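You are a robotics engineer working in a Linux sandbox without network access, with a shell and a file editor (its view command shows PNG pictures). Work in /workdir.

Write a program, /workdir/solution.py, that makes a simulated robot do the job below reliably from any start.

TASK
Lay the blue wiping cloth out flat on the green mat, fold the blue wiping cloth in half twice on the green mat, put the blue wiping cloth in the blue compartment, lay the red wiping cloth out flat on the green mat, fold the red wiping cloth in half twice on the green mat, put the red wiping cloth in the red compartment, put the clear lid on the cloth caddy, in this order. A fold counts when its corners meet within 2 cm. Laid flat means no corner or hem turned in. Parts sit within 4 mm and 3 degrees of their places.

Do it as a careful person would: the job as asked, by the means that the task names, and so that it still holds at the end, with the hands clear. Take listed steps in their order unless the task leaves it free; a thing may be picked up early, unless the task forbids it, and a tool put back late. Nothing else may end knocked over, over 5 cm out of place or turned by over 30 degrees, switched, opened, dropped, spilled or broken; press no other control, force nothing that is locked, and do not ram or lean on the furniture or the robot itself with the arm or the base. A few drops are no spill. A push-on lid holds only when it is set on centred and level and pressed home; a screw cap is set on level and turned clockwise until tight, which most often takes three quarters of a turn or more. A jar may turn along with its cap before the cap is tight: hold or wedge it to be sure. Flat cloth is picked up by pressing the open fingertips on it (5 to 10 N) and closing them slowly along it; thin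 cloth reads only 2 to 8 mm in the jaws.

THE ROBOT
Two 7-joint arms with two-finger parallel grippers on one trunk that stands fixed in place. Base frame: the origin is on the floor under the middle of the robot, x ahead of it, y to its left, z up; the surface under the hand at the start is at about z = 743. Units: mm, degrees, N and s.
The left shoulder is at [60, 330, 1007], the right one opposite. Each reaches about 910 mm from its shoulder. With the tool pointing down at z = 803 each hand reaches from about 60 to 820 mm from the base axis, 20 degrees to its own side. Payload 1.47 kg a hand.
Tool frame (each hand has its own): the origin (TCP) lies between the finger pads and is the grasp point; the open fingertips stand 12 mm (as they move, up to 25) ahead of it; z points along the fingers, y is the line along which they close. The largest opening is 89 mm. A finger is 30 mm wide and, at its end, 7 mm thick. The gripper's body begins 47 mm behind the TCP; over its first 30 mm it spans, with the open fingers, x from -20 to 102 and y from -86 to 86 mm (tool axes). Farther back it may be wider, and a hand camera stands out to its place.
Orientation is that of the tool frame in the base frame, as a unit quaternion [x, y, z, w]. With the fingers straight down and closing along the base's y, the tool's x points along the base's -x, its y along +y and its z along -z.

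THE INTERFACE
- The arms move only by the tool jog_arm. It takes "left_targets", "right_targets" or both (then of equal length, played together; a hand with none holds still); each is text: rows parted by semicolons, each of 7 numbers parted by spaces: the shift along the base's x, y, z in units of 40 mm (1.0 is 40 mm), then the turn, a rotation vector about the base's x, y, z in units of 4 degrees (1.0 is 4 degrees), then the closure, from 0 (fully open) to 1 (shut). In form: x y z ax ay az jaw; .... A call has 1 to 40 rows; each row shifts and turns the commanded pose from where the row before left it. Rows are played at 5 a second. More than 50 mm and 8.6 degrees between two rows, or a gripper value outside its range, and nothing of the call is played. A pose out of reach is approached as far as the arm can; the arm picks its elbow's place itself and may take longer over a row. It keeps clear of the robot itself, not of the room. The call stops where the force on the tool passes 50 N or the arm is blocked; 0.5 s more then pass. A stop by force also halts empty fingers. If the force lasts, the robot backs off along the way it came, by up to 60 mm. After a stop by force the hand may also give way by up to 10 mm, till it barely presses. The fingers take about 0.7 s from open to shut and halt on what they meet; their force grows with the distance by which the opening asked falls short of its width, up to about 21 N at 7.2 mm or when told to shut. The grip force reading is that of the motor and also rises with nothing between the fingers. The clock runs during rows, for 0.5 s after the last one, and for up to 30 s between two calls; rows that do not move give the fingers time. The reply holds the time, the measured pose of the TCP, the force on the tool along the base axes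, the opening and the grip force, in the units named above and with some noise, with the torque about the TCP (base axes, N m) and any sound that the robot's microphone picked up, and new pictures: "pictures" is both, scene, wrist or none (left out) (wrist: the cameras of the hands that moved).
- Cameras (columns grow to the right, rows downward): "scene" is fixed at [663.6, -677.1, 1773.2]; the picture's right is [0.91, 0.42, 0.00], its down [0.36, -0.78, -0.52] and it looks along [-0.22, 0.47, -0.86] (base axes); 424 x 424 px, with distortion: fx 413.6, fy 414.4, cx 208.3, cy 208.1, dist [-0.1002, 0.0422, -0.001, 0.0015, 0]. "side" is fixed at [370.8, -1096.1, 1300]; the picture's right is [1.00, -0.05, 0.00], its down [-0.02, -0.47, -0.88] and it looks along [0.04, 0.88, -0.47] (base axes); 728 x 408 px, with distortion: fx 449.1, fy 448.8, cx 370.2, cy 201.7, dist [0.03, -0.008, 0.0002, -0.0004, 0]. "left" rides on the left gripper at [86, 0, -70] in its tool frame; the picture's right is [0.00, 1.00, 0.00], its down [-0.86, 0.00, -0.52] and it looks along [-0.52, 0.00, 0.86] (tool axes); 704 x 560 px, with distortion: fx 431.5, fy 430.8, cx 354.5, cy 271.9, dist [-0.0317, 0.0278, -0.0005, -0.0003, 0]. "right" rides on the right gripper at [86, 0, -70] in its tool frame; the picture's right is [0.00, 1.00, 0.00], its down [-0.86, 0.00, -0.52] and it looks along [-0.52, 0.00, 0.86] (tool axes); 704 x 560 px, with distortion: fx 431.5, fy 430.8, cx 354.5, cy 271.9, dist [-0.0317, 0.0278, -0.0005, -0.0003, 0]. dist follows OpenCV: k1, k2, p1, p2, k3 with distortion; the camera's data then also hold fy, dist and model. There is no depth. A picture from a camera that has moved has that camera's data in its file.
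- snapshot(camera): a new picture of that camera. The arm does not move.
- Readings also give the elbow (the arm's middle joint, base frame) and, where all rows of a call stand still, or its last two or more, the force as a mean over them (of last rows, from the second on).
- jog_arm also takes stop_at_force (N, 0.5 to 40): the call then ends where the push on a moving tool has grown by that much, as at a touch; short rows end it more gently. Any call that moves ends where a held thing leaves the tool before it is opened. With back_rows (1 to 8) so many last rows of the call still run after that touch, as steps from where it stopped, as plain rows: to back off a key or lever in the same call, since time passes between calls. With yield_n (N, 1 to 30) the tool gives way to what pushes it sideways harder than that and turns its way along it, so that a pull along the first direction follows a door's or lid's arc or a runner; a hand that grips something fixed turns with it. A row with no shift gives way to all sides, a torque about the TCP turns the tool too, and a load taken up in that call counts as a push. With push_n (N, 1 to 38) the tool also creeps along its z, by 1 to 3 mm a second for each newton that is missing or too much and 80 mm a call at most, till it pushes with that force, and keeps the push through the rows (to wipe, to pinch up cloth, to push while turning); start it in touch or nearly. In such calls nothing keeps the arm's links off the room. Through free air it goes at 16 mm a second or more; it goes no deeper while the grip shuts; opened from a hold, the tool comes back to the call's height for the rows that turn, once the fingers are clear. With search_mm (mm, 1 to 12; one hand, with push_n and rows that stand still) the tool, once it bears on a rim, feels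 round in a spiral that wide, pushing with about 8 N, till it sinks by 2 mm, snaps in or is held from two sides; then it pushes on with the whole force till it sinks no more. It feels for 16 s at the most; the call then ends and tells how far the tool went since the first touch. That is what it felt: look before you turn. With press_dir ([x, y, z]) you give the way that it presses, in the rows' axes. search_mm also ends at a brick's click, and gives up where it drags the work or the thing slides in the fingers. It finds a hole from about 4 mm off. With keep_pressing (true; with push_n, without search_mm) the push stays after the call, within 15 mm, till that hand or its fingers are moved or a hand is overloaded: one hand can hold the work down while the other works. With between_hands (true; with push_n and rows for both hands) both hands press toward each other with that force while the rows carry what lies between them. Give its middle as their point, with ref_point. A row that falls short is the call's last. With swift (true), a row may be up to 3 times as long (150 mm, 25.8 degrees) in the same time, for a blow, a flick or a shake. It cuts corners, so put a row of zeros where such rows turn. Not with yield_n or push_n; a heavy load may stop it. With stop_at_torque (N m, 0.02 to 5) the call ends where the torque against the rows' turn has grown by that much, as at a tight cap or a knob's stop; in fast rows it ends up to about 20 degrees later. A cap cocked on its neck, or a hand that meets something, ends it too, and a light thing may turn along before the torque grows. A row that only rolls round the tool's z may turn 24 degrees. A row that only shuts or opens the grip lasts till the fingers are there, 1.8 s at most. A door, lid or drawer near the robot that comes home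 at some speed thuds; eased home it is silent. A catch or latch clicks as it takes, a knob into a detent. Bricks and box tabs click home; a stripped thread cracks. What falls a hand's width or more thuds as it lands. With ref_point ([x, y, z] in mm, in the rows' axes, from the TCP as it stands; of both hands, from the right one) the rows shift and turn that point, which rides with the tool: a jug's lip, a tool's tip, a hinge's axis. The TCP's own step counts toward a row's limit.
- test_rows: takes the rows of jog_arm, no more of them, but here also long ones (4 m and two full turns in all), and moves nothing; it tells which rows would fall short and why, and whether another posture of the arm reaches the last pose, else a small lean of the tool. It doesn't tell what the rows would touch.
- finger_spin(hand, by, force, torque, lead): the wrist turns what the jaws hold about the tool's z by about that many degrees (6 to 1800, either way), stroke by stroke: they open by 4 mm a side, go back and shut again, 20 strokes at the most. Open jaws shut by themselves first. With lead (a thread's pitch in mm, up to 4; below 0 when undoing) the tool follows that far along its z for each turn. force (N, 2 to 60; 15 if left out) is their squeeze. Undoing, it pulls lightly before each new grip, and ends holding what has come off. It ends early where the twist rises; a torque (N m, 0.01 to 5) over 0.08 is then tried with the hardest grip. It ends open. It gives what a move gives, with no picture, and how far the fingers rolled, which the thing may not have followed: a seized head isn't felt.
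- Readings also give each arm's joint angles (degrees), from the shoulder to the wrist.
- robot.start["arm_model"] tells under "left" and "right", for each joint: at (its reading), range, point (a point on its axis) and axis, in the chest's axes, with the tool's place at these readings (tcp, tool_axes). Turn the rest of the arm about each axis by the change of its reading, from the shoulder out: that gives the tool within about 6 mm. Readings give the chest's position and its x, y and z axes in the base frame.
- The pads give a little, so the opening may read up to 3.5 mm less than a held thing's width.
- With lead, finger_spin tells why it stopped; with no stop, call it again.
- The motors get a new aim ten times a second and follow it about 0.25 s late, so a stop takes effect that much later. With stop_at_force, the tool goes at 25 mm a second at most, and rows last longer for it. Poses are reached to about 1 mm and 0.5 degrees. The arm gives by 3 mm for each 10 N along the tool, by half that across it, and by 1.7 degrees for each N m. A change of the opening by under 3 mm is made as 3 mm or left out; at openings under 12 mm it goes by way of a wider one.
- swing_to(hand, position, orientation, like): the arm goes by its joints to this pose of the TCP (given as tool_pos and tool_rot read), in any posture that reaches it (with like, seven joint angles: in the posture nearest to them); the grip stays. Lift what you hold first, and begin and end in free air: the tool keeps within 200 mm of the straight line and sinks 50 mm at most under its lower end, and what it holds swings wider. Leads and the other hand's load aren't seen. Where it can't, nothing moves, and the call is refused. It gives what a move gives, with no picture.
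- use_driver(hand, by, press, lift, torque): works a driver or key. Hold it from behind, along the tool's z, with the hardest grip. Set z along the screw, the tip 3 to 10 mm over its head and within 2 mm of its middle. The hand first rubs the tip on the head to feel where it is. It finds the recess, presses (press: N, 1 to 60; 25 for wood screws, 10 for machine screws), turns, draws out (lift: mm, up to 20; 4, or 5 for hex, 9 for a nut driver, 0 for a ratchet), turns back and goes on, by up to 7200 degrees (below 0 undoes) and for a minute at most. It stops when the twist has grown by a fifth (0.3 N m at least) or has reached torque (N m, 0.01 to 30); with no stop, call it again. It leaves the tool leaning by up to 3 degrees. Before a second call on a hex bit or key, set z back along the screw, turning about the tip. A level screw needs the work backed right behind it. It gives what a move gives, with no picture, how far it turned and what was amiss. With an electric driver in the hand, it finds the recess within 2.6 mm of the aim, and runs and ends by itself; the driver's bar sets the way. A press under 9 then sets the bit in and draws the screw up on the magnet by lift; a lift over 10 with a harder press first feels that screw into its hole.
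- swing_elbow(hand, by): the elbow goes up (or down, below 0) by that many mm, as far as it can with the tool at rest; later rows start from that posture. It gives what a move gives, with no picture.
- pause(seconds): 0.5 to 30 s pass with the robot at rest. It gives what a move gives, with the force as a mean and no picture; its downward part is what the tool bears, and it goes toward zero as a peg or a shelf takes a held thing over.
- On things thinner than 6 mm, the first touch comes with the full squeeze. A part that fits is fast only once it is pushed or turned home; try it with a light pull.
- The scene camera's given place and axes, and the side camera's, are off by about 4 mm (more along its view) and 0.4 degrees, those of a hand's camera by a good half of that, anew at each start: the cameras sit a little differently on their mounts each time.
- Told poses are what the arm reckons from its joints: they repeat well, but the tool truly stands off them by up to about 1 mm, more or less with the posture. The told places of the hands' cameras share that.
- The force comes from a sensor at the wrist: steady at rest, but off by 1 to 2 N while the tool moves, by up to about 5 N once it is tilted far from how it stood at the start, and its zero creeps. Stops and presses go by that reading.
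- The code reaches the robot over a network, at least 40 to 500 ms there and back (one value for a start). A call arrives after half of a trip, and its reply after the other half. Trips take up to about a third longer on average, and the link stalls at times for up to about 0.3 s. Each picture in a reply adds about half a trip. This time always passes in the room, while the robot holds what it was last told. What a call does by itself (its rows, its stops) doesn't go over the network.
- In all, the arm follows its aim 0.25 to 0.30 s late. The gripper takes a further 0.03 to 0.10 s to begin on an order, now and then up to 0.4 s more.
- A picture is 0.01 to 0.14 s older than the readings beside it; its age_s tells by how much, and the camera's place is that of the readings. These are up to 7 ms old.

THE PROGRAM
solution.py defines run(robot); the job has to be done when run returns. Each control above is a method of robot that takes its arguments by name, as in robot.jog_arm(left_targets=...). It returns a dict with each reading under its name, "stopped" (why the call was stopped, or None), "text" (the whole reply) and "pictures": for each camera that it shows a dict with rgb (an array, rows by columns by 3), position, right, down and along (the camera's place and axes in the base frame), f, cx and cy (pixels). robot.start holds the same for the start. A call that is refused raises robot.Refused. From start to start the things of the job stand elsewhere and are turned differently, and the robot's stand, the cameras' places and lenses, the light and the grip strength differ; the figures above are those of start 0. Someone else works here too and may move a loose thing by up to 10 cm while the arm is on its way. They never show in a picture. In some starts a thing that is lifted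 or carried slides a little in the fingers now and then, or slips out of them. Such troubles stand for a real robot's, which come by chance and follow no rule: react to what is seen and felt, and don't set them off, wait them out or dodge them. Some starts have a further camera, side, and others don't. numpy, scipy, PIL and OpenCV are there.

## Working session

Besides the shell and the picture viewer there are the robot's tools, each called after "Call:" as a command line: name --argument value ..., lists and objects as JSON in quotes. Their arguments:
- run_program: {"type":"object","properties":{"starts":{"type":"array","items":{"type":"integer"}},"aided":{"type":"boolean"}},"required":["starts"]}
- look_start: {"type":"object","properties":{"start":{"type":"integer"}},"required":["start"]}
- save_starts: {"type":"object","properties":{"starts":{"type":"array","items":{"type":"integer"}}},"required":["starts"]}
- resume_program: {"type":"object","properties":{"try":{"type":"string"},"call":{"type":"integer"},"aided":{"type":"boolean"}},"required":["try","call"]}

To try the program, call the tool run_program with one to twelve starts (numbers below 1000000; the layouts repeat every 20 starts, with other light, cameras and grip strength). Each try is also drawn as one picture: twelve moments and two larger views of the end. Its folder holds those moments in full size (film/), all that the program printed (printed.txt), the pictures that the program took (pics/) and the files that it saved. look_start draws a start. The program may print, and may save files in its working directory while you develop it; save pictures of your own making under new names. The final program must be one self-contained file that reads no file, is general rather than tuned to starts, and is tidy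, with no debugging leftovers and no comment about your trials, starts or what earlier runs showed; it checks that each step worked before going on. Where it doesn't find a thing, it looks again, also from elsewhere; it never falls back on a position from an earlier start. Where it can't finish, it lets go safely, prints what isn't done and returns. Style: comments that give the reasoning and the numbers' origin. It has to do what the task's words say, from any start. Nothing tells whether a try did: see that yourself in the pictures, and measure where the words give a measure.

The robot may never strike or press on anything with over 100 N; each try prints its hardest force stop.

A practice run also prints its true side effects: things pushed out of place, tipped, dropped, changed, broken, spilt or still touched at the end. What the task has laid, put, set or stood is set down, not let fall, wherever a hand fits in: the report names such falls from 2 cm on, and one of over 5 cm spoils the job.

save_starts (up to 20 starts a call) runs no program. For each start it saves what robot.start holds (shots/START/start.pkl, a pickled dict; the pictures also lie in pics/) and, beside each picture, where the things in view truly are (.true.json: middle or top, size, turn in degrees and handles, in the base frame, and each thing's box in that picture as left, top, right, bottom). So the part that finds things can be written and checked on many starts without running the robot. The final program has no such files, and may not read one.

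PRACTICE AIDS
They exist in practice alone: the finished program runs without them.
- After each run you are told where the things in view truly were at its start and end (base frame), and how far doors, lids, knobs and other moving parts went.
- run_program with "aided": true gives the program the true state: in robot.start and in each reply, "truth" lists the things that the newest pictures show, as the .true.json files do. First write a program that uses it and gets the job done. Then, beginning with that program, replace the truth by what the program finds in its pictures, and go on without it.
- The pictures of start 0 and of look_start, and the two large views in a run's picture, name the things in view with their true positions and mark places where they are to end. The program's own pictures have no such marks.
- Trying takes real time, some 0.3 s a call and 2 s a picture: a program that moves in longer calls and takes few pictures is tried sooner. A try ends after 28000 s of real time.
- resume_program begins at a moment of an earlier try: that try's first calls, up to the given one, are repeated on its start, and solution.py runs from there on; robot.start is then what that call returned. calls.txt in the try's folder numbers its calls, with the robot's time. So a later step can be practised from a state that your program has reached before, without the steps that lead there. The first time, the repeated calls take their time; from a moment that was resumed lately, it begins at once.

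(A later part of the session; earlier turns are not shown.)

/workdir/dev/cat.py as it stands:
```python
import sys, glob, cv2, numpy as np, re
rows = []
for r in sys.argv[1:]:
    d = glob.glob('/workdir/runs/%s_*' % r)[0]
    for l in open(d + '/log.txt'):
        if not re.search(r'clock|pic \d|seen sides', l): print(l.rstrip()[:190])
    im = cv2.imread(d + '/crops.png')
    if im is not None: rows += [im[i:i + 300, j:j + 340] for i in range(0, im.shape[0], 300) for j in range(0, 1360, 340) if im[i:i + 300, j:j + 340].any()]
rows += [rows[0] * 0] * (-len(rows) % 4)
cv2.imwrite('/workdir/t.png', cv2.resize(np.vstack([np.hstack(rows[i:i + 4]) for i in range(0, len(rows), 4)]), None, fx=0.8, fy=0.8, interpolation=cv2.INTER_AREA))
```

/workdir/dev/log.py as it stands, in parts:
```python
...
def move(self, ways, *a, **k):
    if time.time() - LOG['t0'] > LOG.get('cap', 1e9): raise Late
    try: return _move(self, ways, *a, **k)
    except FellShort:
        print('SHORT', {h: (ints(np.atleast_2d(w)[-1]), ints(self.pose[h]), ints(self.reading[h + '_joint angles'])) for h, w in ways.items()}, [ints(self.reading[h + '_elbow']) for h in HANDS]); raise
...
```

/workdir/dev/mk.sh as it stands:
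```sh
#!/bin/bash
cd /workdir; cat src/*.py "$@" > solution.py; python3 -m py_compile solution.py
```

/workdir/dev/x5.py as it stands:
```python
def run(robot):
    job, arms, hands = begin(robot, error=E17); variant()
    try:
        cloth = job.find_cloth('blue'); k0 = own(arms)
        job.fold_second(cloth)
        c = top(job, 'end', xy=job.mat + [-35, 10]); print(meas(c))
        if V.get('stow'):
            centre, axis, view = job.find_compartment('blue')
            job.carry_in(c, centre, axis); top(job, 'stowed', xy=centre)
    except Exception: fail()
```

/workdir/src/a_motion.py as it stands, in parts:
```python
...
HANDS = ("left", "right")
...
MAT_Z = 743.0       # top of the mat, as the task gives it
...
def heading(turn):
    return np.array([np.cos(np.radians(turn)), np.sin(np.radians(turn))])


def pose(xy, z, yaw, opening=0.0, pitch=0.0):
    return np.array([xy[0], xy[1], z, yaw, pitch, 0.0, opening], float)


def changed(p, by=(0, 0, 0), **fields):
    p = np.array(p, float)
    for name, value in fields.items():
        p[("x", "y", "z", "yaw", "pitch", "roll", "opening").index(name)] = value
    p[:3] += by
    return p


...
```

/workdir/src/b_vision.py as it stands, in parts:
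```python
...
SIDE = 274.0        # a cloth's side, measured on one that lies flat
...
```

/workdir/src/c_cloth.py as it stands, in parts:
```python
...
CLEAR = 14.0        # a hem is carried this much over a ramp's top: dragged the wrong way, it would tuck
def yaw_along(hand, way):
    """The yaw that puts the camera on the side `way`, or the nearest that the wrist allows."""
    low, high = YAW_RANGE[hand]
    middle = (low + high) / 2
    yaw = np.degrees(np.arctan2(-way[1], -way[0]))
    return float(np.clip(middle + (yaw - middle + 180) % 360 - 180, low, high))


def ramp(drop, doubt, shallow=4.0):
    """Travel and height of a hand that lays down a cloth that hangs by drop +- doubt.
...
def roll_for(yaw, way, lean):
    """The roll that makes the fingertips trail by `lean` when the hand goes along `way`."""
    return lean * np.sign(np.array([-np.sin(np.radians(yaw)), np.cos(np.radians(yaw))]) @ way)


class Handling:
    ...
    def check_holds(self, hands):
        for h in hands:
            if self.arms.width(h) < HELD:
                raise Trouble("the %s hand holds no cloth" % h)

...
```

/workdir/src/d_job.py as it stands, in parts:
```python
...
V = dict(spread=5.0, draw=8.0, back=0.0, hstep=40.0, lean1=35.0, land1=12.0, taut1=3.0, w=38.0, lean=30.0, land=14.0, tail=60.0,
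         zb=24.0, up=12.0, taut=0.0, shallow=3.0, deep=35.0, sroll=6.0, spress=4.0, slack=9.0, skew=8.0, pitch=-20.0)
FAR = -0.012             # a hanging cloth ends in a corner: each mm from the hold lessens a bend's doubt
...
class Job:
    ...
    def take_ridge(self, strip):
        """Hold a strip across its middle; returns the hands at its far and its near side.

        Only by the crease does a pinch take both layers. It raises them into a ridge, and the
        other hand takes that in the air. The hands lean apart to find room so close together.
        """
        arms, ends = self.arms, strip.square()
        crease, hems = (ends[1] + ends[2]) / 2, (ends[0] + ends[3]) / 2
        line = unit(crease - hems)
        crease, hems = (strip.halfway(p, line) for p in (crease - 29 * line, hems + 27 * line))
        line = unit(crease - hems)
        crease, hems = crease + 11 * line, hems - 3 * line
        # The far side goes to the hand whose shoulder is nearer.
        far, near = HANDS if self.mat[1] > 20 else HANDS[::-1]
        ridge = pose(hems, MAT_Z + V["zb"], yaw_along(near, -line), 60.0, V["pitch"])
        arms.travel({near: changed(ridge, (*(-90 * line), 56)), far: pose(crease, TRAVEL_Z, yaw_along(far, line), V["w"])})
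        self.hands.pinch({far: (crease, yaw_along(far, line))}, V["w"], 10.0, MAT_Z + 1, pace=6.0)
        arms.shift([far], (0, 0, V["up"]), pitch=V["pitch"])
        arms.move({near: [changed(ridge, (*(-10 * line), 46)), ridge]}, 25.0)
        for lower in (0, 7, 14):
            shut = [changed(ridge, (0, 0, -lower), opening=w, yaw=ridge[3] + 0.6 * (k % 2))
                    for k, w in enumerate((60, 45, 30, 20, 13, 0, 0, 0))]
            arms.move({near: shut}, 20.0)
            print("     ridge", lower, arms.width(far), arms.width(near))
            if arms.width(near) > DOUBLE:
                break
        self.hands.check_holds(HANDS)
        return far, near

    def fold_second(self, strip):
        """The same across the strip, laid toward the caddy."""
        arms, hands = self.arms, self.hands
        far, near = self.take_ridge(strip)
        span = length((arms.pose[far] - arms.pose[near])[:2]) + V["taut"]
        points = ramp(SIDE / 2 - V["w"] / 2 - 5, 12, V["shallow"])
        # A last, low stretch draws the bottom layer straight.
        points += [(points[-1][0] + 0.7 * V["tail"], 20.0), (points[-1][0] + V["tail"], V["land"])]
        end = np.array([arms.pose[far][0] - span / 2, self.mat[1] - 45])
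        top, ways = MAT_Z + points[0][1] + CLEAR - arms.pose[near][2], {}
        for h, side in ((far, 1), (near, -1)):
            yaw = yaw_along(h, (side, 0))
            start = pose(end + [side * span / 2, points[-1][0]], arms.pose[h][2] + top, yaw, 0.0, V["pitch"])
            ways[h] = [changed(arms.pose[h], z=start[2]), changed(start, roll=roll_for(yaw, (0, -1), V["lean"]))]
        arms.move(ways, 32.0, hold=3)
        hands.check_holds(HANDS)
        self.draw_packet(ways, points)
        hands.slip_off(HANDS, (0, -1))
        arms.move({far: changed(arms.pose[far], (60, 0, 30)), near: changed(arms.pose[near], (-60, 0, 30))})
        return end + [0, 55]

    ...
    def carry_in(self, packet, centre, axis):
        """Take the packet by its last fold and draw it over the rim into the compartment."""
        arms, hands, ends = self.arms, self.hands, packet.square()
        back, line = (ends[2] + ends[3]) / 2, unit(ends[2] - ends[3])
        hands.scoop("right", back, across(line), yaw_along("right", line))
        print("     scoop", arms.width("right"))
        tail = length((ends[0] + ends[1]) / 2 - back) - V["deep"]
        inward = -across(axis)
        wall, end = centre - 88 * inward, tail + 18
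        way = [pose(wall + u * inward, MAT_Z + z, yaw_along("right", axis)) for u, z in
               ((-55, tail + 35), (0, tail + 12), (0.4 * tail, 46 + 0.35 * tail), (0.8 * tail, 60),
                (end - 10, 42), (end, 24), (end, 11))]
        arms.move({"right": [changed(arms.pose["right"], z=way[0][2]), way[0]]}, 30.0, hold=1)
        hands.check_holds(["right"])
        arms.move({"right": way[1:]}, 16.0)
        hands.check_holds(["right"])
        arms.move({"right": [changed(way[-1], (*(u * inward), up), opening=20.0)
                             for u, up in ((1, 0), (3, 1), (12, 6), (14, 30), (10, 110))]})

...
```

View /workdir/t.png

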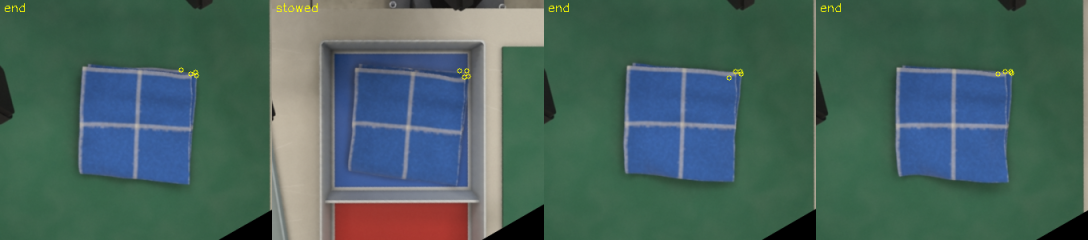

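```bash
cd /workdir; python3 - <<'E'
p='src/d_job.py'; s=open(p).read()
a=s.index('        points = ramp(SIDE / 2 - V["w"] / 2 - 5'); b=s.index('        arms.move(ways, 32.0, hold=3)')
s=s[:a]+'''        rise = arms.pose[far][2] - arms.pose[near][2]
        points = ramp(SIDE / 2 - 1.15 * (rise + V["w"] / 2 - 7) - 4, 12, V["shallow"])
        # A last, low stretch draws the bottom layer straight.
        points += [(points[-1][0] + 0.7 * V["tail"], 20.0), (points[-1][0] + V["tail"], V["land"])]
        end = np.array([arms.pose[far][0] - span / 2, self.mat[1] - 45 + V["short"]])
        upright, forward = heading(V["lean"])
        ways = {}
        for h, side, up in ((far, 1, rise), (near, -1, 0.0)):
            yaw, z = yaw_along(h, (side, 0)), MAT_Z + points[0][1] + CLEAR
            start = pose(end + [side * span / 2, points[-1][0] - up * forward], z + up * upright, yaw, 0.0, V["pitch"])
            ways[h] = [changed(arms.pose[h], z=z + up), changed(start, roll=roll_for(yaw, (0, -1), V["lean"]))]
'''+s[b:]
s=s.replace('pitch=-20.0)','pitch=-20.0, short=0.0, regrip=0)')
s=s.replace('''        self.hands.check_holds(HANDS)
        return far, near''','''        self.hands.check_holds(HANDS)
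        if V["regrip"]:
            p = changed(arms.pose[far], z=arms.pose[near][2])
            arms.move({far: [changed(arms.pose[far], opening=60.0)] * 2 + [changed(p, opening=w, yaw=p[3] + 0.6 * (k % 2))
                       for k, w in enumerate((60, 45, 30, 20, 13, 0, 0, 0))]}, 20.0)
        return far, near''')
s=s.replace('''        points = ramp(SIDE / 2 - 1.15 * (rise + V["w"] / 2 - 7) - 4''','''        points = ramp(SIDE / 2 - 1.15 * (16 + V["up"] - V["zb"] + V["w"] / 2 - 7) - 4''')
s=s.replace("centre - 88 * inward, tail + 18","centre - 88 * inward, tail + 26")
open(p,'w').write(s)
E
printf "lean=30, land=12, w=38, up=28, zb=12, short=25\nlean=30, land=12, w=38, up=28, zb=12, short=25, regrip=1\nlean=30, land=12, w=38, up=16, zb=12, short=10\n" > dev/queue.txt
rm /tmp/dry/log.txt; DEV="dev/log.py dev/x0.py dev/x5.py" python3 dev/dry.py "run(job.robot)" runs/028_start17/k_10.pkl; tail -8 /tmp/dry/log.txt | cut -c1-200;  dev/mk.sh dev/log.py dev/x0.py dev/x5.py
```

```text
uns/028_start17/k_10.pkl ok 0s
     ridge 0 2.0 2.0
     ridge 7 2.0 2.0
     ridge 14 2.0 2.0
 41s    hang l(504,258,150)w2.0 r(409,282,108)w2.0 388,-51,6 385,-51,1 384,222,1 384,221,3 0.5
 44s    laid l(504,50,53)w2.0 r(409,75,12)w2.0 388,-51,6 385,-51,1 384,222,1 384,221,3 0.5
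 52s pic 3 right 388,-51,6 385,-51,1 384,222,1 384,221,3 0.5
 52s end SPREAD 273 [[0, 1, -2], [-3, 0, -5]] 388,-51,6 385,-51,1 384,222,1 384,221,3 0.5
sides [135, 275, 146, 222] cut 26 dent 24 skew 24 area 0.459 at [457, 94] +0
```

Call:
resume_program --try "028_start17" --call 57 --aided true

```text
start 17: the program ran to its end; ended at 188 s after 19 calls; force stops 0; side effects: none; picture: runs/047_start17/film.png
truly, at the start (base frame, mm): blue wiping cloth middle [405.0, 321.0, 760.0], its own corners [[373.0, 414.0, 741.0], [381.0, 323.0, 741.0], [357.0, 247.0, 753.0], [505.0, 359.0, 742.0]], 28% lying open; green mat top [489.0, 95.0, 743.0], turned -90.0 degrees; blue compartment top [394.0, -210.0, 744.0], turned -90.0 degrees; red wiping cloth middle [690.0, 369.0, 758.0], its own corners [[601.0, 394.0, 756.0], [668.0, 355.0, 741.0], [662.0, 307.0, 744.0], [713.0, 466.0, 741.0]], 24% lying open; red compartment top [575.0, -210.0, 744.0], turned -90.0 degrees; clear lid middle [540.0, -446.0, 758.0], turned 99.0 degrees; cloth caddy middle [484.0, -210.0, 765.0], turned -90.0 degrees
truly, at the end (base frame, mm): blue wiping cloth middle [464.0, 98.0, 751.0], its own corners [[410.0, 143.0, 744.0], [409.0, 147.0, 744.0], [410.0, 178.0, 744.0], [410.0, 174.0, 746.0]], 26% lying open; green mat top [489.0, 95.0, 743.0], turned -90.0 degrees; blue compartment top [394.0, -210.0, 744.0], turned -90.0 degrees; red wiping cloth middle [690.0, 369.0, 758.0], its own corners [[601.0, 394.0, 756.0], [668.0, 355.0, 741.0], [662.0, 307.0, 744.0], [713.0, 466.0, 741.0]], 24% lying open; red compartment top [575.0, -210.0, 744.0], turned -90.0 degrees; clear lid middle [540.0, -446.0, 758.0], turned 99.0 degrees; cloth caddy middle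 [484.0, -210.0, 765.0], turned -90.0 degrees
```

Call:
resume_program --try "028_start17" --call 57 --aided true

```text
start 17: the program ran to its end; ended at 191 s after 20 calls; force stops 0; side effects: none; picture: runs/048_start17/film.png
truly, at the start (base frame, mm): blue wiping cloth middle [405.0, 321.0, 760.0], its own corners [[373.0, 414.0, 741.0], [381.0, 323.0, 741.0], [357.0, 247.0, 753.0], [505.0, 359.0, 742.0]], 28% lying open; green mat top [489.0, 95.0, 743.0], turned -90.0 degrees; blue compartment top [394.0, -210.0, 744.0], turned -90.0 degrees; red wiping cloth middle [690.0, 369.0, 758.0], its own corners [[601.0, 394.0, 756.0], [668.0, 355.0, 741.0], [662.0, 307.0, 744.0], [713.0, 466.0, 741.0]], 24% lying open; red compartment top [575.0, -210.0, 744.0], turned -90.0 degrees; clear lid middle [540.0, -446.0, 758.0], turned 99.0 degrees; cloth caddy middle [484.0, -210.0, 765.0], turned -90.0 degrees
truly, at the end (base frame, mm): blue wiping cloth middle [463.0, 98.0, 747.0], its own corners [[402.0, 156.0, 744.0], [412.0, 177.0, 744.0], [409.0, 179.0, 746.0], [407.0, 168.0, 749.0]], 27% lying open; green mat top [489.0, 95.0, 743.0], turned -90.0 degrees; blue compartment top [394.0, -210.0, 744.0], turned -90.0 degrees; red wiping cloth middle [690.0, 369.0, 758.0], its own corners [[601.0, 394.0, 756.0], [668.0, 355.0, 741.0], [662.0, 307.0, 744.0], [713.0, 466.0, 741.0]], 24% lying open; red compartment top [575.0, -210.0, 744.0], turned -90.0 degrees; clear lid middle [540.0, -446.0, 758.0], turned 99.0 degrees; cloth caddy middle [484.0, -210.0, 765.0], turned -90.0 degrees
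```

Call:
resume_program --try "028_start17" --call 57 --aided true

```text
start 17: the program ran to its end; ended at 189 s after 19 calls; force stops 0; side effects: none; picture: runs/049_start17/film.png
truly, at the start (base frame, mm): blue wiping cloth middle [405.0, 321.0, 760.0], its own corners [[373.0, 414.0, 741.0], [381.0, 323.0, 741.0], [357.0, 247.0, 753.0], [505.0, 359.0, 742.0]], 28% lying open; green mat top [489.0, 95.0, 743.0], turned -90.0 degrees; blue compartment top [394.0, -210.0, 744.0], turned -90.0 degrees; red wiping cloth middle [690.0, 369.0, 758.0], its own corners [[601.0, 394.0, 756.0], [668.0, 355.0, 741.0], [662.0, 307.0, 744.0], [713.0, 466.0, 741.0]], 24% lying open; red compartment top [575.0, -210.0, 744.0], turned -90.0 degrees; clear lid middle [540.0, -446.0, 758.0], turned 99.0 degrees; cloth caddy middle [484.0, -210.0, 765.0], turned -90.0 degrees
truly, at the end (base frame, mm): blue wiping cloth middle [462.0, 97.0, 750.0], its own corners [[414.0, 161.0, 744.0], [405.0, 171.0, 744.0], [409.0, 178.0, 746.0], [407.0, 171.0, 748.0]], 26% lying open; green mat top [489.0, 95.0, 743.0], turned -90.0 degrees; blue compartment top [394.0, -210.0, 744.0], turned -90.0 degrees; red wiping cloth middle [690.0, 369.0, 758.0], its own corners [[601.0, 394.0, 756.0], [668.0, 355.0, 741.0], [662.0, 307.0, 744.0], [713.0, 466.0, 741.0]], 24% lying open; red compartment top [575.0, -210.0, 744.0], turned -90.0 degrees; clear lid middle [540.0, -446.0, 758.0], turned 99.0 degrees; cloth caddy middle [484.0, -210.0, 765.0], turned -90.0 degrees
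```

```bash
cd /workdir; python3 dev/cat.py 047 048 049
```

```text
VARIANT lean=30, land=12, w=38, up=28, zb=12, short=25
147s >> fold_second 388,-51,6 385,-51,1 384,222,1 384,221,3 0.5
     pinch l [504, 88] y181 w5.1 F [(7.6, 1.4)]
     ridge 0 4.8 4.8
169s    hang l(503,264,137)w4.8 r(408,282,108)w4.4 411,271,11 402,281,6 405,286,5 412,299,14 0.1
172s    laid l(503,57,40)w4.8 r(408,75,13)w4.4 409,141,1 408,145,1 408,175,1 408,172,3 0.21
188s end SPREAD 35 [[0, 4, -2], [-1, 4, 0]] 410,143,1 409,147,1 410,178,1 410,174,3 0.26
sides [134, 133, 141, 138] cut 9 dent 6 skew -2 area 0.250 at [467, 101] -8
VARIANT lean=30, land=12, w=38, up=28, zb=12, short=25, regrip=1
147s >> fold_second 388,-51,6 385,-51,1 384,222,1 384,221,3 0.5
     pinch l [504, 88] y181 w4.1 F [(7.6, 1.3)]
     ridge 0 4.1 5.1
172s    hang l(503,281,107)w3.7 r(408,282,108)w5.1 410,262,15 408,272,6 408,282,5 406,290,20 0.09
175s    laid l(503,73,12)w3.7 r(408,76,12)w5.1 401,154,1 412,174,1 409,177,2 407,166,5 0.22
190s end SPREAD 24 [[3, -2, -2], [-5, -12, -5]] 402,156,1 412,177,1 409,179,3 407,168,6 0.27
sides [138, 139, 140, 146] cut 9 dent 6 skew -6 area 0.255 at [465, 98] -9
VARIANT lean=30, land=12, w=38, up=16, zb=12, short=10
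147s >> fold_second 388,-51,6 385,-51,1 384,222,1 384,221,3 0.5
     pinch l [504, 88] y181 w4.8 F [(7.8, 1.4)]
     ridge 0 4.8 4.4
169s    hang l(503,272,140)w4.8 r(409,285,122)w4.4 414,271,14 404,281,9 410,283,7 414,301,18 0.09
174s    laid l(503,48,30)w4.8 r(409,60,12)w4.4 414,159,1 404,169,1 407,176,3 406,169,5 0.23
189s end SPREAD 18 [[2, 7, -2], [-9, 10, 0]] 414,161,1 405,171,1 409,178,3 407,171,5 0.26
sides [140, 140, 142, 143] cut 6 dent 4 skew -5 area 0.253 at [466, 100] -7
```

```bash
cd /workdir; ls; ls src dev; wc -l src/*; cat dev/mk.sh; cat src/a_motion.py
```

```text
__pycache__
dev
ov0.png
ov1.png
pics
runs
shots
solution.py
src
start0
t.png
dev:
base.py
cat.py
ce.py
ch.py
cs.py
cs2.py
cs3.py
cs4.py
dry.py
e1.py
e2.py
e3.py
e4.py
e5.py
e6.py
e7.py
e8.py
e9.py
f1.py
f2.py
fk.py
log.py
mk.sh
mock.py
queue.txt
r1.py
r2.py
rh.py
show.py
showk.py
t1.py
t2.py
t3.py
t4.py
t5.py
t6.py
t7.py
t8.py
testcorn.py
testlid.py
tile.py
tops.py
unf.py
vis.py
x0.py
x1.py
x2.py
x3.py
x4.py
x5.py

src:
a_motion.py
b_vision.py
c_cloth.py
d_job.py
  328 src/a_motion.py
  351 src/b_vision.py
  160 src/c_cloth.py
  544 src/d_job.py
 1383 total
#!/bin/bash
cd /workdir; cat src/*.py "$@" > solution.py; python3 -m py_compile solution.py
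"""Lay out, fold twice and stow two wiping cloths, then put the lid on their caddy.

Units are mm, degrees and N, in the base frame. A pose is
[x, y, z of the shut fingertips, yaw, pitch, roll, opening].
"""
import cv2
import numpy as np
from scipy.ndimage import map_coordinates
from scipy.spatial.transform import Rotation

HANDS = ("left", "right")
OTHER = {"left": "right", "right": "left"}
OUTWARD = {"left": 1.0, "right": -1.0}
MAT_Z = 743.0       # top of the mat, as the task gives it
TABLE_Z = 740.0     # the mat is 3 mm thick
TRAVEL_Z = 840.0    # clears the caddy's rim (50 mm) and a crumpled cloth (60 mm)
TIP = 24.5          # shut fingertips ahead of the TCP
CAMERA = np.array([86.0, 0.0, -70.0 - TIP])  # hand camera from the fingertips, tool axes
LOOK_PITCH = 31.2   # the camera leans by this much, so this pitch points it straight down
REACH = 632.0       # shoulder to wrist: the links add up to 649, less a margin
GIVE = 0.33         # mm that the arm gives along the tool for each N
# Yaws that joint 7 allows (its range is 350 degrees, the middle is not at yaw 0).
YAW_RANGE = {"left": (-15.0, 300.0), "right": (-300.0, 15.0)}
# Side by side the hands point their cameras the same way: facing cameras would meet.
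PAIR_YAW = {"left": 90.0, "right": -270.0}
# Joint angles of either arm with its elbow up, well inside all limits (the arms are mirror images).
EASY_POSTURE = [45.0, -40.0, -35.0, 138.0, -22.0, 78.0, -158.0]


class Trouble(Exception):
    """A step did not work; the caller lets go, looks again and starts it anew."""


class FellShort(Trouble):
    """An arm met a joint's limit or its own body."""


# ---------------------------------------------------------------- geometry

def unit(v):
    v = np.asarray(v, float)
    return v / max(np.linalg.norm(v), 1e-9)


def length(v):
    return float(np.linalg.norm(v))


def across(v):
    """v turned by 90 degrees in the table's plane."""
    return np.array([-v[1], v[0]])


def heading(turn):
    return np.array([np.cos(np.radians(turn)), np.sin(np.radians(turn))])


def pose(xy, z, yaw, opening=0.0, pitch=0.0):
    return np.array([xy[0], xy[1], z, yaw, pitch, 0.0, opening], float)


def changed(p, by=(0, 0, 0), **fields):
    p = np.array(p, float)
    for name, value in fields.items():
        p[("x", "y", "z", "yaw", "pitch", "roll", "opening").index(name)] = value
    p[:3] += by
    return p


FINGERS_DOWN = np.diag([-1.0, 1.0, -1.0])


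def orientation(yaw, pitch, roll):
    """The roll is about a level line and the pitch about the jaws' own axis, so a held ridge stays level."""
    return FINGERS_DOWN @ Rotation.from_euler("ZXY", [-yaw, roll, pitch], degrees=True).as_matrix()


def yaw_for(hand, ridge, near):
    """The yaw next to `near` that lays the fingers' width along the line `ridge`."""
    low, high = YAW_RANGE[hand]
    yaws = np.degrees(np.arctan2(ridge[1], ridge[0])) + 180.0 * np.arange(-3, 4)
    yaws = yaws[(yaws >= low) & (yaws <= high)]
    return float(yaws[np.argmin(abs(yaws - near))])


def tip_shortfall(opening):
    """How far open fingertips stand behind shut ones: they swing on 55 mm links."""
    return TIP + 30.0 - np.sqrt(55.0 ** 2 - (opening / 2 - 9.0) ** 2)


def hand_balls(tcp, axes, opening):
    """The hand as balls (centres, radii): fingers, body, camera, its strut, box, wrist."""
    half = opening / 2
    balls = np.array([
        [0, half + 6, 5, 19], [0, -half - 6, 5, 19], [0, half + 22, -40, 22],
        [0, -half - 22, -40, 22], [0, 22, -70, 40], [0, -22, -70, 40], [0, 0, -125, 52],
        [88, 0, -78, 22], [58, 0, -105, 14], [-48, 0, -95, 27], [0, 0, -185, 46],
        [0, 0, -245, 52], [0, 0, -280, 52]], float)
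    return tcp + balls[:, :3] @ axes.T, balls[:, 3]


# ---------------------------------------------------------------- motion

class Arms:
    """Turns poses into jog rows and keeps the two hands off each other."""

    def __init__(self, robot):
        self.robot = robot
        self.reading = dict(robot.start)
        self.shoulder = {h: np.array([60.0, 330.0 * s, 1007.0]) for h, s in zip(HANDS, (1, -1))}
        self.pose, self.aim = {}, {}
        self.camera_error = {h: np.zeros(2) for h in HANDS}  # along the picture's right and down
        for hand in HANDS:
            width = self.width(hand)
            self.pose[hand] = pose((0, 0), 0, 0, width if width > 12 else 0.0)
            self.resync(hand)

    def width(self, hand):
        return self.reading[hand + "_grip_width"]

    def force(self, hand):
        return np.array(self.reading[hand + "_contact_force"], float)

    def axes(self, hand):
        return Rotation.from_quat(self.reading[hand + "_tool_rot"]).as_matrix()

    def tip(self, hand):
        return np.array(self.reading[hand + "_tool_pos"]) + TIP * self.axes(hand)[:, 2]

    def resync(self, hand):
        """After a stop the rows go on from where the hand is, not from where it was sent."""
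        axes, force, p = self.axes(hand), self.force(hand), self.pose[hand]
        p[:3] = self.tip(hand) - GIVE / 2 * (force + axes[:, 2] * (force @ axes[:, 2]))
        turn, p[5], p[4] = Rotation.from_matrix(FINGERS_DOWN @ axes).as_euler("ZXY", degrees=True)
        # Joint 7 reads about -135 at yaw 0; that tells which full turn the yaw is in.
        rough = OUTWARD[hand] * (self.reading[hand + "_joint angles"][6] + 135.0)
        p[3] = rough + (-turn - rough + 180) % 360 - 180
        self.aim[hand] = (p[:3] - TIP * axes[:, 2], axes)

    def stretch_of(self, hand, tip, axes):
        """Shoulder to wrist. The wrist lies 247 behind the TCP and 76 off the tool's axis."""
        v = self.shoulder[hand] - (tip - (TIP + 247.0) * axes[:, 2])
        along = v @ axes[:, 2]
        return np.hypot(along, np.sqrt(max(v @ v - along ** 2, 0.0)) - 76.0)

    def reaches(self, hand, xy):
        """Whether the hand gets to the table there with its fingers straight down."""
        away = length(np.asarray(xy) - self.shoulder[hand][:2])
        return away > 170 and self.stretch_of(hand, np.array([*xy, MAT_Z]), FINGERS_DOWN) <= REACH

    def frame(self, hand, p):
        """TCP and axes of a pose. Beyond the reach, the fingers lean outward to get there."""
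        axes = orientation(*p[3:6])
        if self.stretch_of(hand, p[:3], axes) > REACH:
            hinge = np.cross(unit([*(p[:2] - self.shoulder[hand][:2]), 0]), [0, 0, 1])
            low, high = 0.0, np.radians(50)
            for _ in range(9):
                lean = (low + high) / 2
                leant = Rotation.from_rotvec(hinge * lean).as_matrix() @ axes
                low, high = (lean, high) if self.stretch_of(hand, p[:3], leant) > REACH else (low, lean)
            axes = leant
        return p[:3] - TIP * axes[:, 2], axes

    def gap(self, poses):
        """Free space between the hands; a hand that is not named stays where it is."""
        both = {**self.pose, **poses}
        (a, ra), (b, rb) = (hand_balls(*self.frame(h, both[h]), both[h][6]) for h in HANDS)
        return float((np.linalg.norm(a[:, None] - b, axis=2) - ra[:, None] - rb).min())

    def plan(self, ways, step, hold):
        """Rows (one pose for each hand) through the waypoints, `step` mm apart at most."""
        ways = {h: np.atleast_2d(np.array(w, float)) for h, w in ways.items()}
        rows, at = [], {h: self.pose[h] for h in ways}
        for i in range(max(map(len, ways.values()))):
            to = {h: w[min(i, len(w) - 1)] for h, w in ways.items()}
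            count = 1
            for h in ways:
                lean = [Rotation.from_matrix(self.frame(h, p)[1] @ orientation(*p[3:6]).T)
                        for p in (at[h], to[h])]
                turn = length((to[h] - at[h])[3:6]) + 1.5 * np.degrees((lean[0] * lean[1].inv()).magnitude())
                # A row may be 50 mm and 8.6 degrees long.
                count = max(count, length((to[h] - at[h])[:3]) / step, turn / 8.0)
            count = int(np.ceil(count - 1e-6))
            rows += [{h: at[h] + (to[h] - at[h]) * k / count for h in ways} for k in range(1, count + 1)]
            at = to
        return rows + [at] * hold

    def is_clear(self, rows):
        limit = min(6.0, self.gap({}) - 1.0)
        return all(self.gap(row) >= limit for row in rows)

    def jog_rows(self, rows):
        """Rows as numbers for jog_arm, with the frames they lead to; long ones are split."""
        out, aim = [], dict(self.aim)
        for row in rows:
            goal = {h: self.frame(h, p) for h, p in row.items()}
            steps = {h: (tcp - aim[h][0], Rotation.from_matrix(axes @ aim[h][1].T).as_rotvec(degrees=True))
                     for h, (tcp, axes) in goal.items()}
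            parts = int(max(max(length(s) / 49.5, length(t) / 8.5) for s, t in steps.values())) + 1
            numbers = {h: [*(s / 40 / parts), *(t / 4 / parts), np.clip(1 - row[h][6] / 89, 0, 1)]
                       for h, (s, t) in steps.items()}
            for k in range(1, parts + 1):
                frames = {h: (aim[h][0] + s * k / parts,
                              Rotation.from_rotvec(t * k / parts, degrees=True).as_matrix() @ aim[h][1])
                          for h, (s, t) in steps.items()}
                out.append((row, numbers, frames))
            aim.update(goal)
        return out

    def move(self, ways, step=44.0, hold=0, **options):
        """Play the waypoints of one hand or both. Returns whether a touch ended the call."""
        rows = self.plan(ways, step, hold)
        if not self.is_clear(rows):
            raise Trouble("the hands would touch each other")
        rows = self.jog_rows(rows)
        for first in range(0, len(rows), 40):
            part = rows[first:first + 40]
            targets = {h + "_targets": ";".join(" ".join("%.5f" % v for v in numbers[h])
                                                for _, numbers, _ in part) for h in ways}
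            reply = self.robot.jog_arm(**targets, **options)
            self.reading.update(reply)
            astray = False
            for h in ways:
                self.pose[h], self.aim[h] = part[-1][0][h].copy(), part[-1][2][h]
                turned = np.degrees(Rotation.from_matrix(self.axes(h) @ self.aim[h][1].T).magnitude())
                off = length(self.tip(h) - self.pose[h][:3]) - GIVE * length(self.force(h))
                if reply["stopped"] or off > 6 or turned > 4 or "push_n" in options:
                    self.resync(h)
                    astray = astray or off > 15 or turned > 20
            if reply["stopped"] and "stop_at_force" in options:
                return True
            if reply["stopped"]:
                raise Trouble(reply["stopped"])
            if astray:
                raise FellShort("an arm fell short of its way")
        return False

    def shift(self, hands, by=(0, 0, 0), step=44.0, hold=0, **fields):
        self.move({h: changed(self.pose[h], by, **fields) for h in hands}, step, hold)

    def spin(self, hand, yaw):
        """Turn an empty upright hand on the spot: rows that only roll may be 24 degrees."""
        p = self.pose[hand]
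        count = int(abs(yaw - p[3]) / 23) + 1
        rows = [{hand: changed(p, yaw=y)} for y in np.linspace(p[3], yaw, count + 1)[1:]]
        upright = self.aim[hand][1][2, 2] < -0.9999 and self.frame(hand, p)[1][2, 2] < -0.9999
        if upright and self.is_clear(rows):
            row = "0 0 0 0 0 %.5f %.5f" % ((yaw - p[3]) / count / 4, np.clip(1 - p[6] / 89, 0, 1))
            turn = Rotation.from_euler("z", yaw - p[3], degrees=True).as_matrix()
            self.reading.update(self.robot.jog_arm(**{hand + "_targets": ";".join([row] * count)}))
            self.pose[hand], self.aim[hand] = rows[-1][hand], (self.aim[hand][0], turn @ self.aim[hand][1])
            if self.reading["stopped"] or length(self.axes(hand) - self.aim[hand][1]) > 0.1:
                self.resync(hand)

    def raise_elbows(self, hands=HANDS):
        """To spare a far turned wrist an arm drops its elbow inward, into the other arm's way."""
        for hand in hands:
            self.reading.update(self.robot.swing_elbow(hand=hand, by=250.0))

    def wound_up(self, hand):
        """Whether the arm has drifted toward the limits of its upper arm, forearm or wrist."""
        joints = self.reading[hand + "_joint angles"]
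        return abs(joints[2]) > 163 or abs(joints[4]) > 100 or joints[5] < 0

    def unwind(self, hand):
        """Swing an empty hand to its own side, into an easy posture."""
        if self.pose[hand][2] < 940:
            self.shift([hand], z=950.0)
        try:
            self.reading.update(self.robot.swing_to(
                hand=hand, position=[380.0, 330.0 * OUTWARD[hand], 1010.0], orientation=[0.0, 1.0, 0.0, 0.0],
                like=EASY_POSTURE))
        except self.robot.Refused:
            self.raise_elbows([hand])
        self.resync(hand)

    def travel(self, goals):
        """Take empty hands to their goals; an arm that falls short tries on in another posture."""
        for attempt in range(3):
            for h in goals:
                if attempt == 2 or self.wound_up(h):
                    self.unwind(h)
            try:
                return self.travel_once(goals)
            except FellShort:
                if attempt == 2:
                    raise
                self.raise_elbows()

    def travel_once(self, goals):
        """Go over everything on the table, or straight if the goal is close by."""
        low = [h for h in goals if self.pose[h][2] < TRAVEL_Z - 15]
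        if low and any(abs(goals[h][3] - self.pose[h][3]) > 110 for h in low):
            self.shift(low, z=TRAVEL_Z)
        for h, goal in goals.items():
            if abs(goal[3] - self.pose[h][3]) > 110:
                self.spin(h, goal[3])

        def way(h):
            here, goal = self.pose[h], goals[h]
            if length((goal - here)[:4]) < 25:
                return [goal]
            points = [changed(here, z=TRAVEL_Z)] if here[2] < TRAVEL_Z - 15 else []
            return points + ([changed(goal, z=TRAVEL_Z)] if goal[2] < TRAVEL_Z - 15 else []) + [goal]

        if self.is_clear(self.plan({h: way(h) for h in goals}, 46.0, 0)):
            self.move({h: way(h) for h in goals}, 46.0)
            return
        # One after the other, beginning with the hand that has its way free.
        for h in sorted(goals, key=lambda h: not self.is_clear(self.plan({h: way(h)}, 46.0, 0))):
            self.move({h: way(h)}, 46.0)

    def picture(self, camera):
        reply = self.robot.snapshot(camera=camera)
        self.reading.update(reply)
        shot = dict(reply["pictures"][camera])
        if camera in HANDS:
            shot["hand"] = (self.tip(camera), self.axes(camera), self.width(camera))
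            shot["position"] = shot["position"] - self.camera_error[camera] @ [shot["right"], shot["down"]]
        return shot


def look_pose(xy, height, yaw):
    """Puts the hand's camera `height` over xy, looking straight down past open fingers."""
    # The fingers stand in one side of the picture; the shift moves xy away from them.
    xy = np.asarray(xy) + 0.09 * height * np.array([np.cos(np.radians(yaw)), np.sin(np.radians(yaw))])
    tip = np.array([*xy, MAT_Z + height]) - orientation(yaw, LOOK_PITCH, 0) @ CAMERA
    return pose(tip, tip[2], yaw, 89.0, LOOK_PITCH)
```

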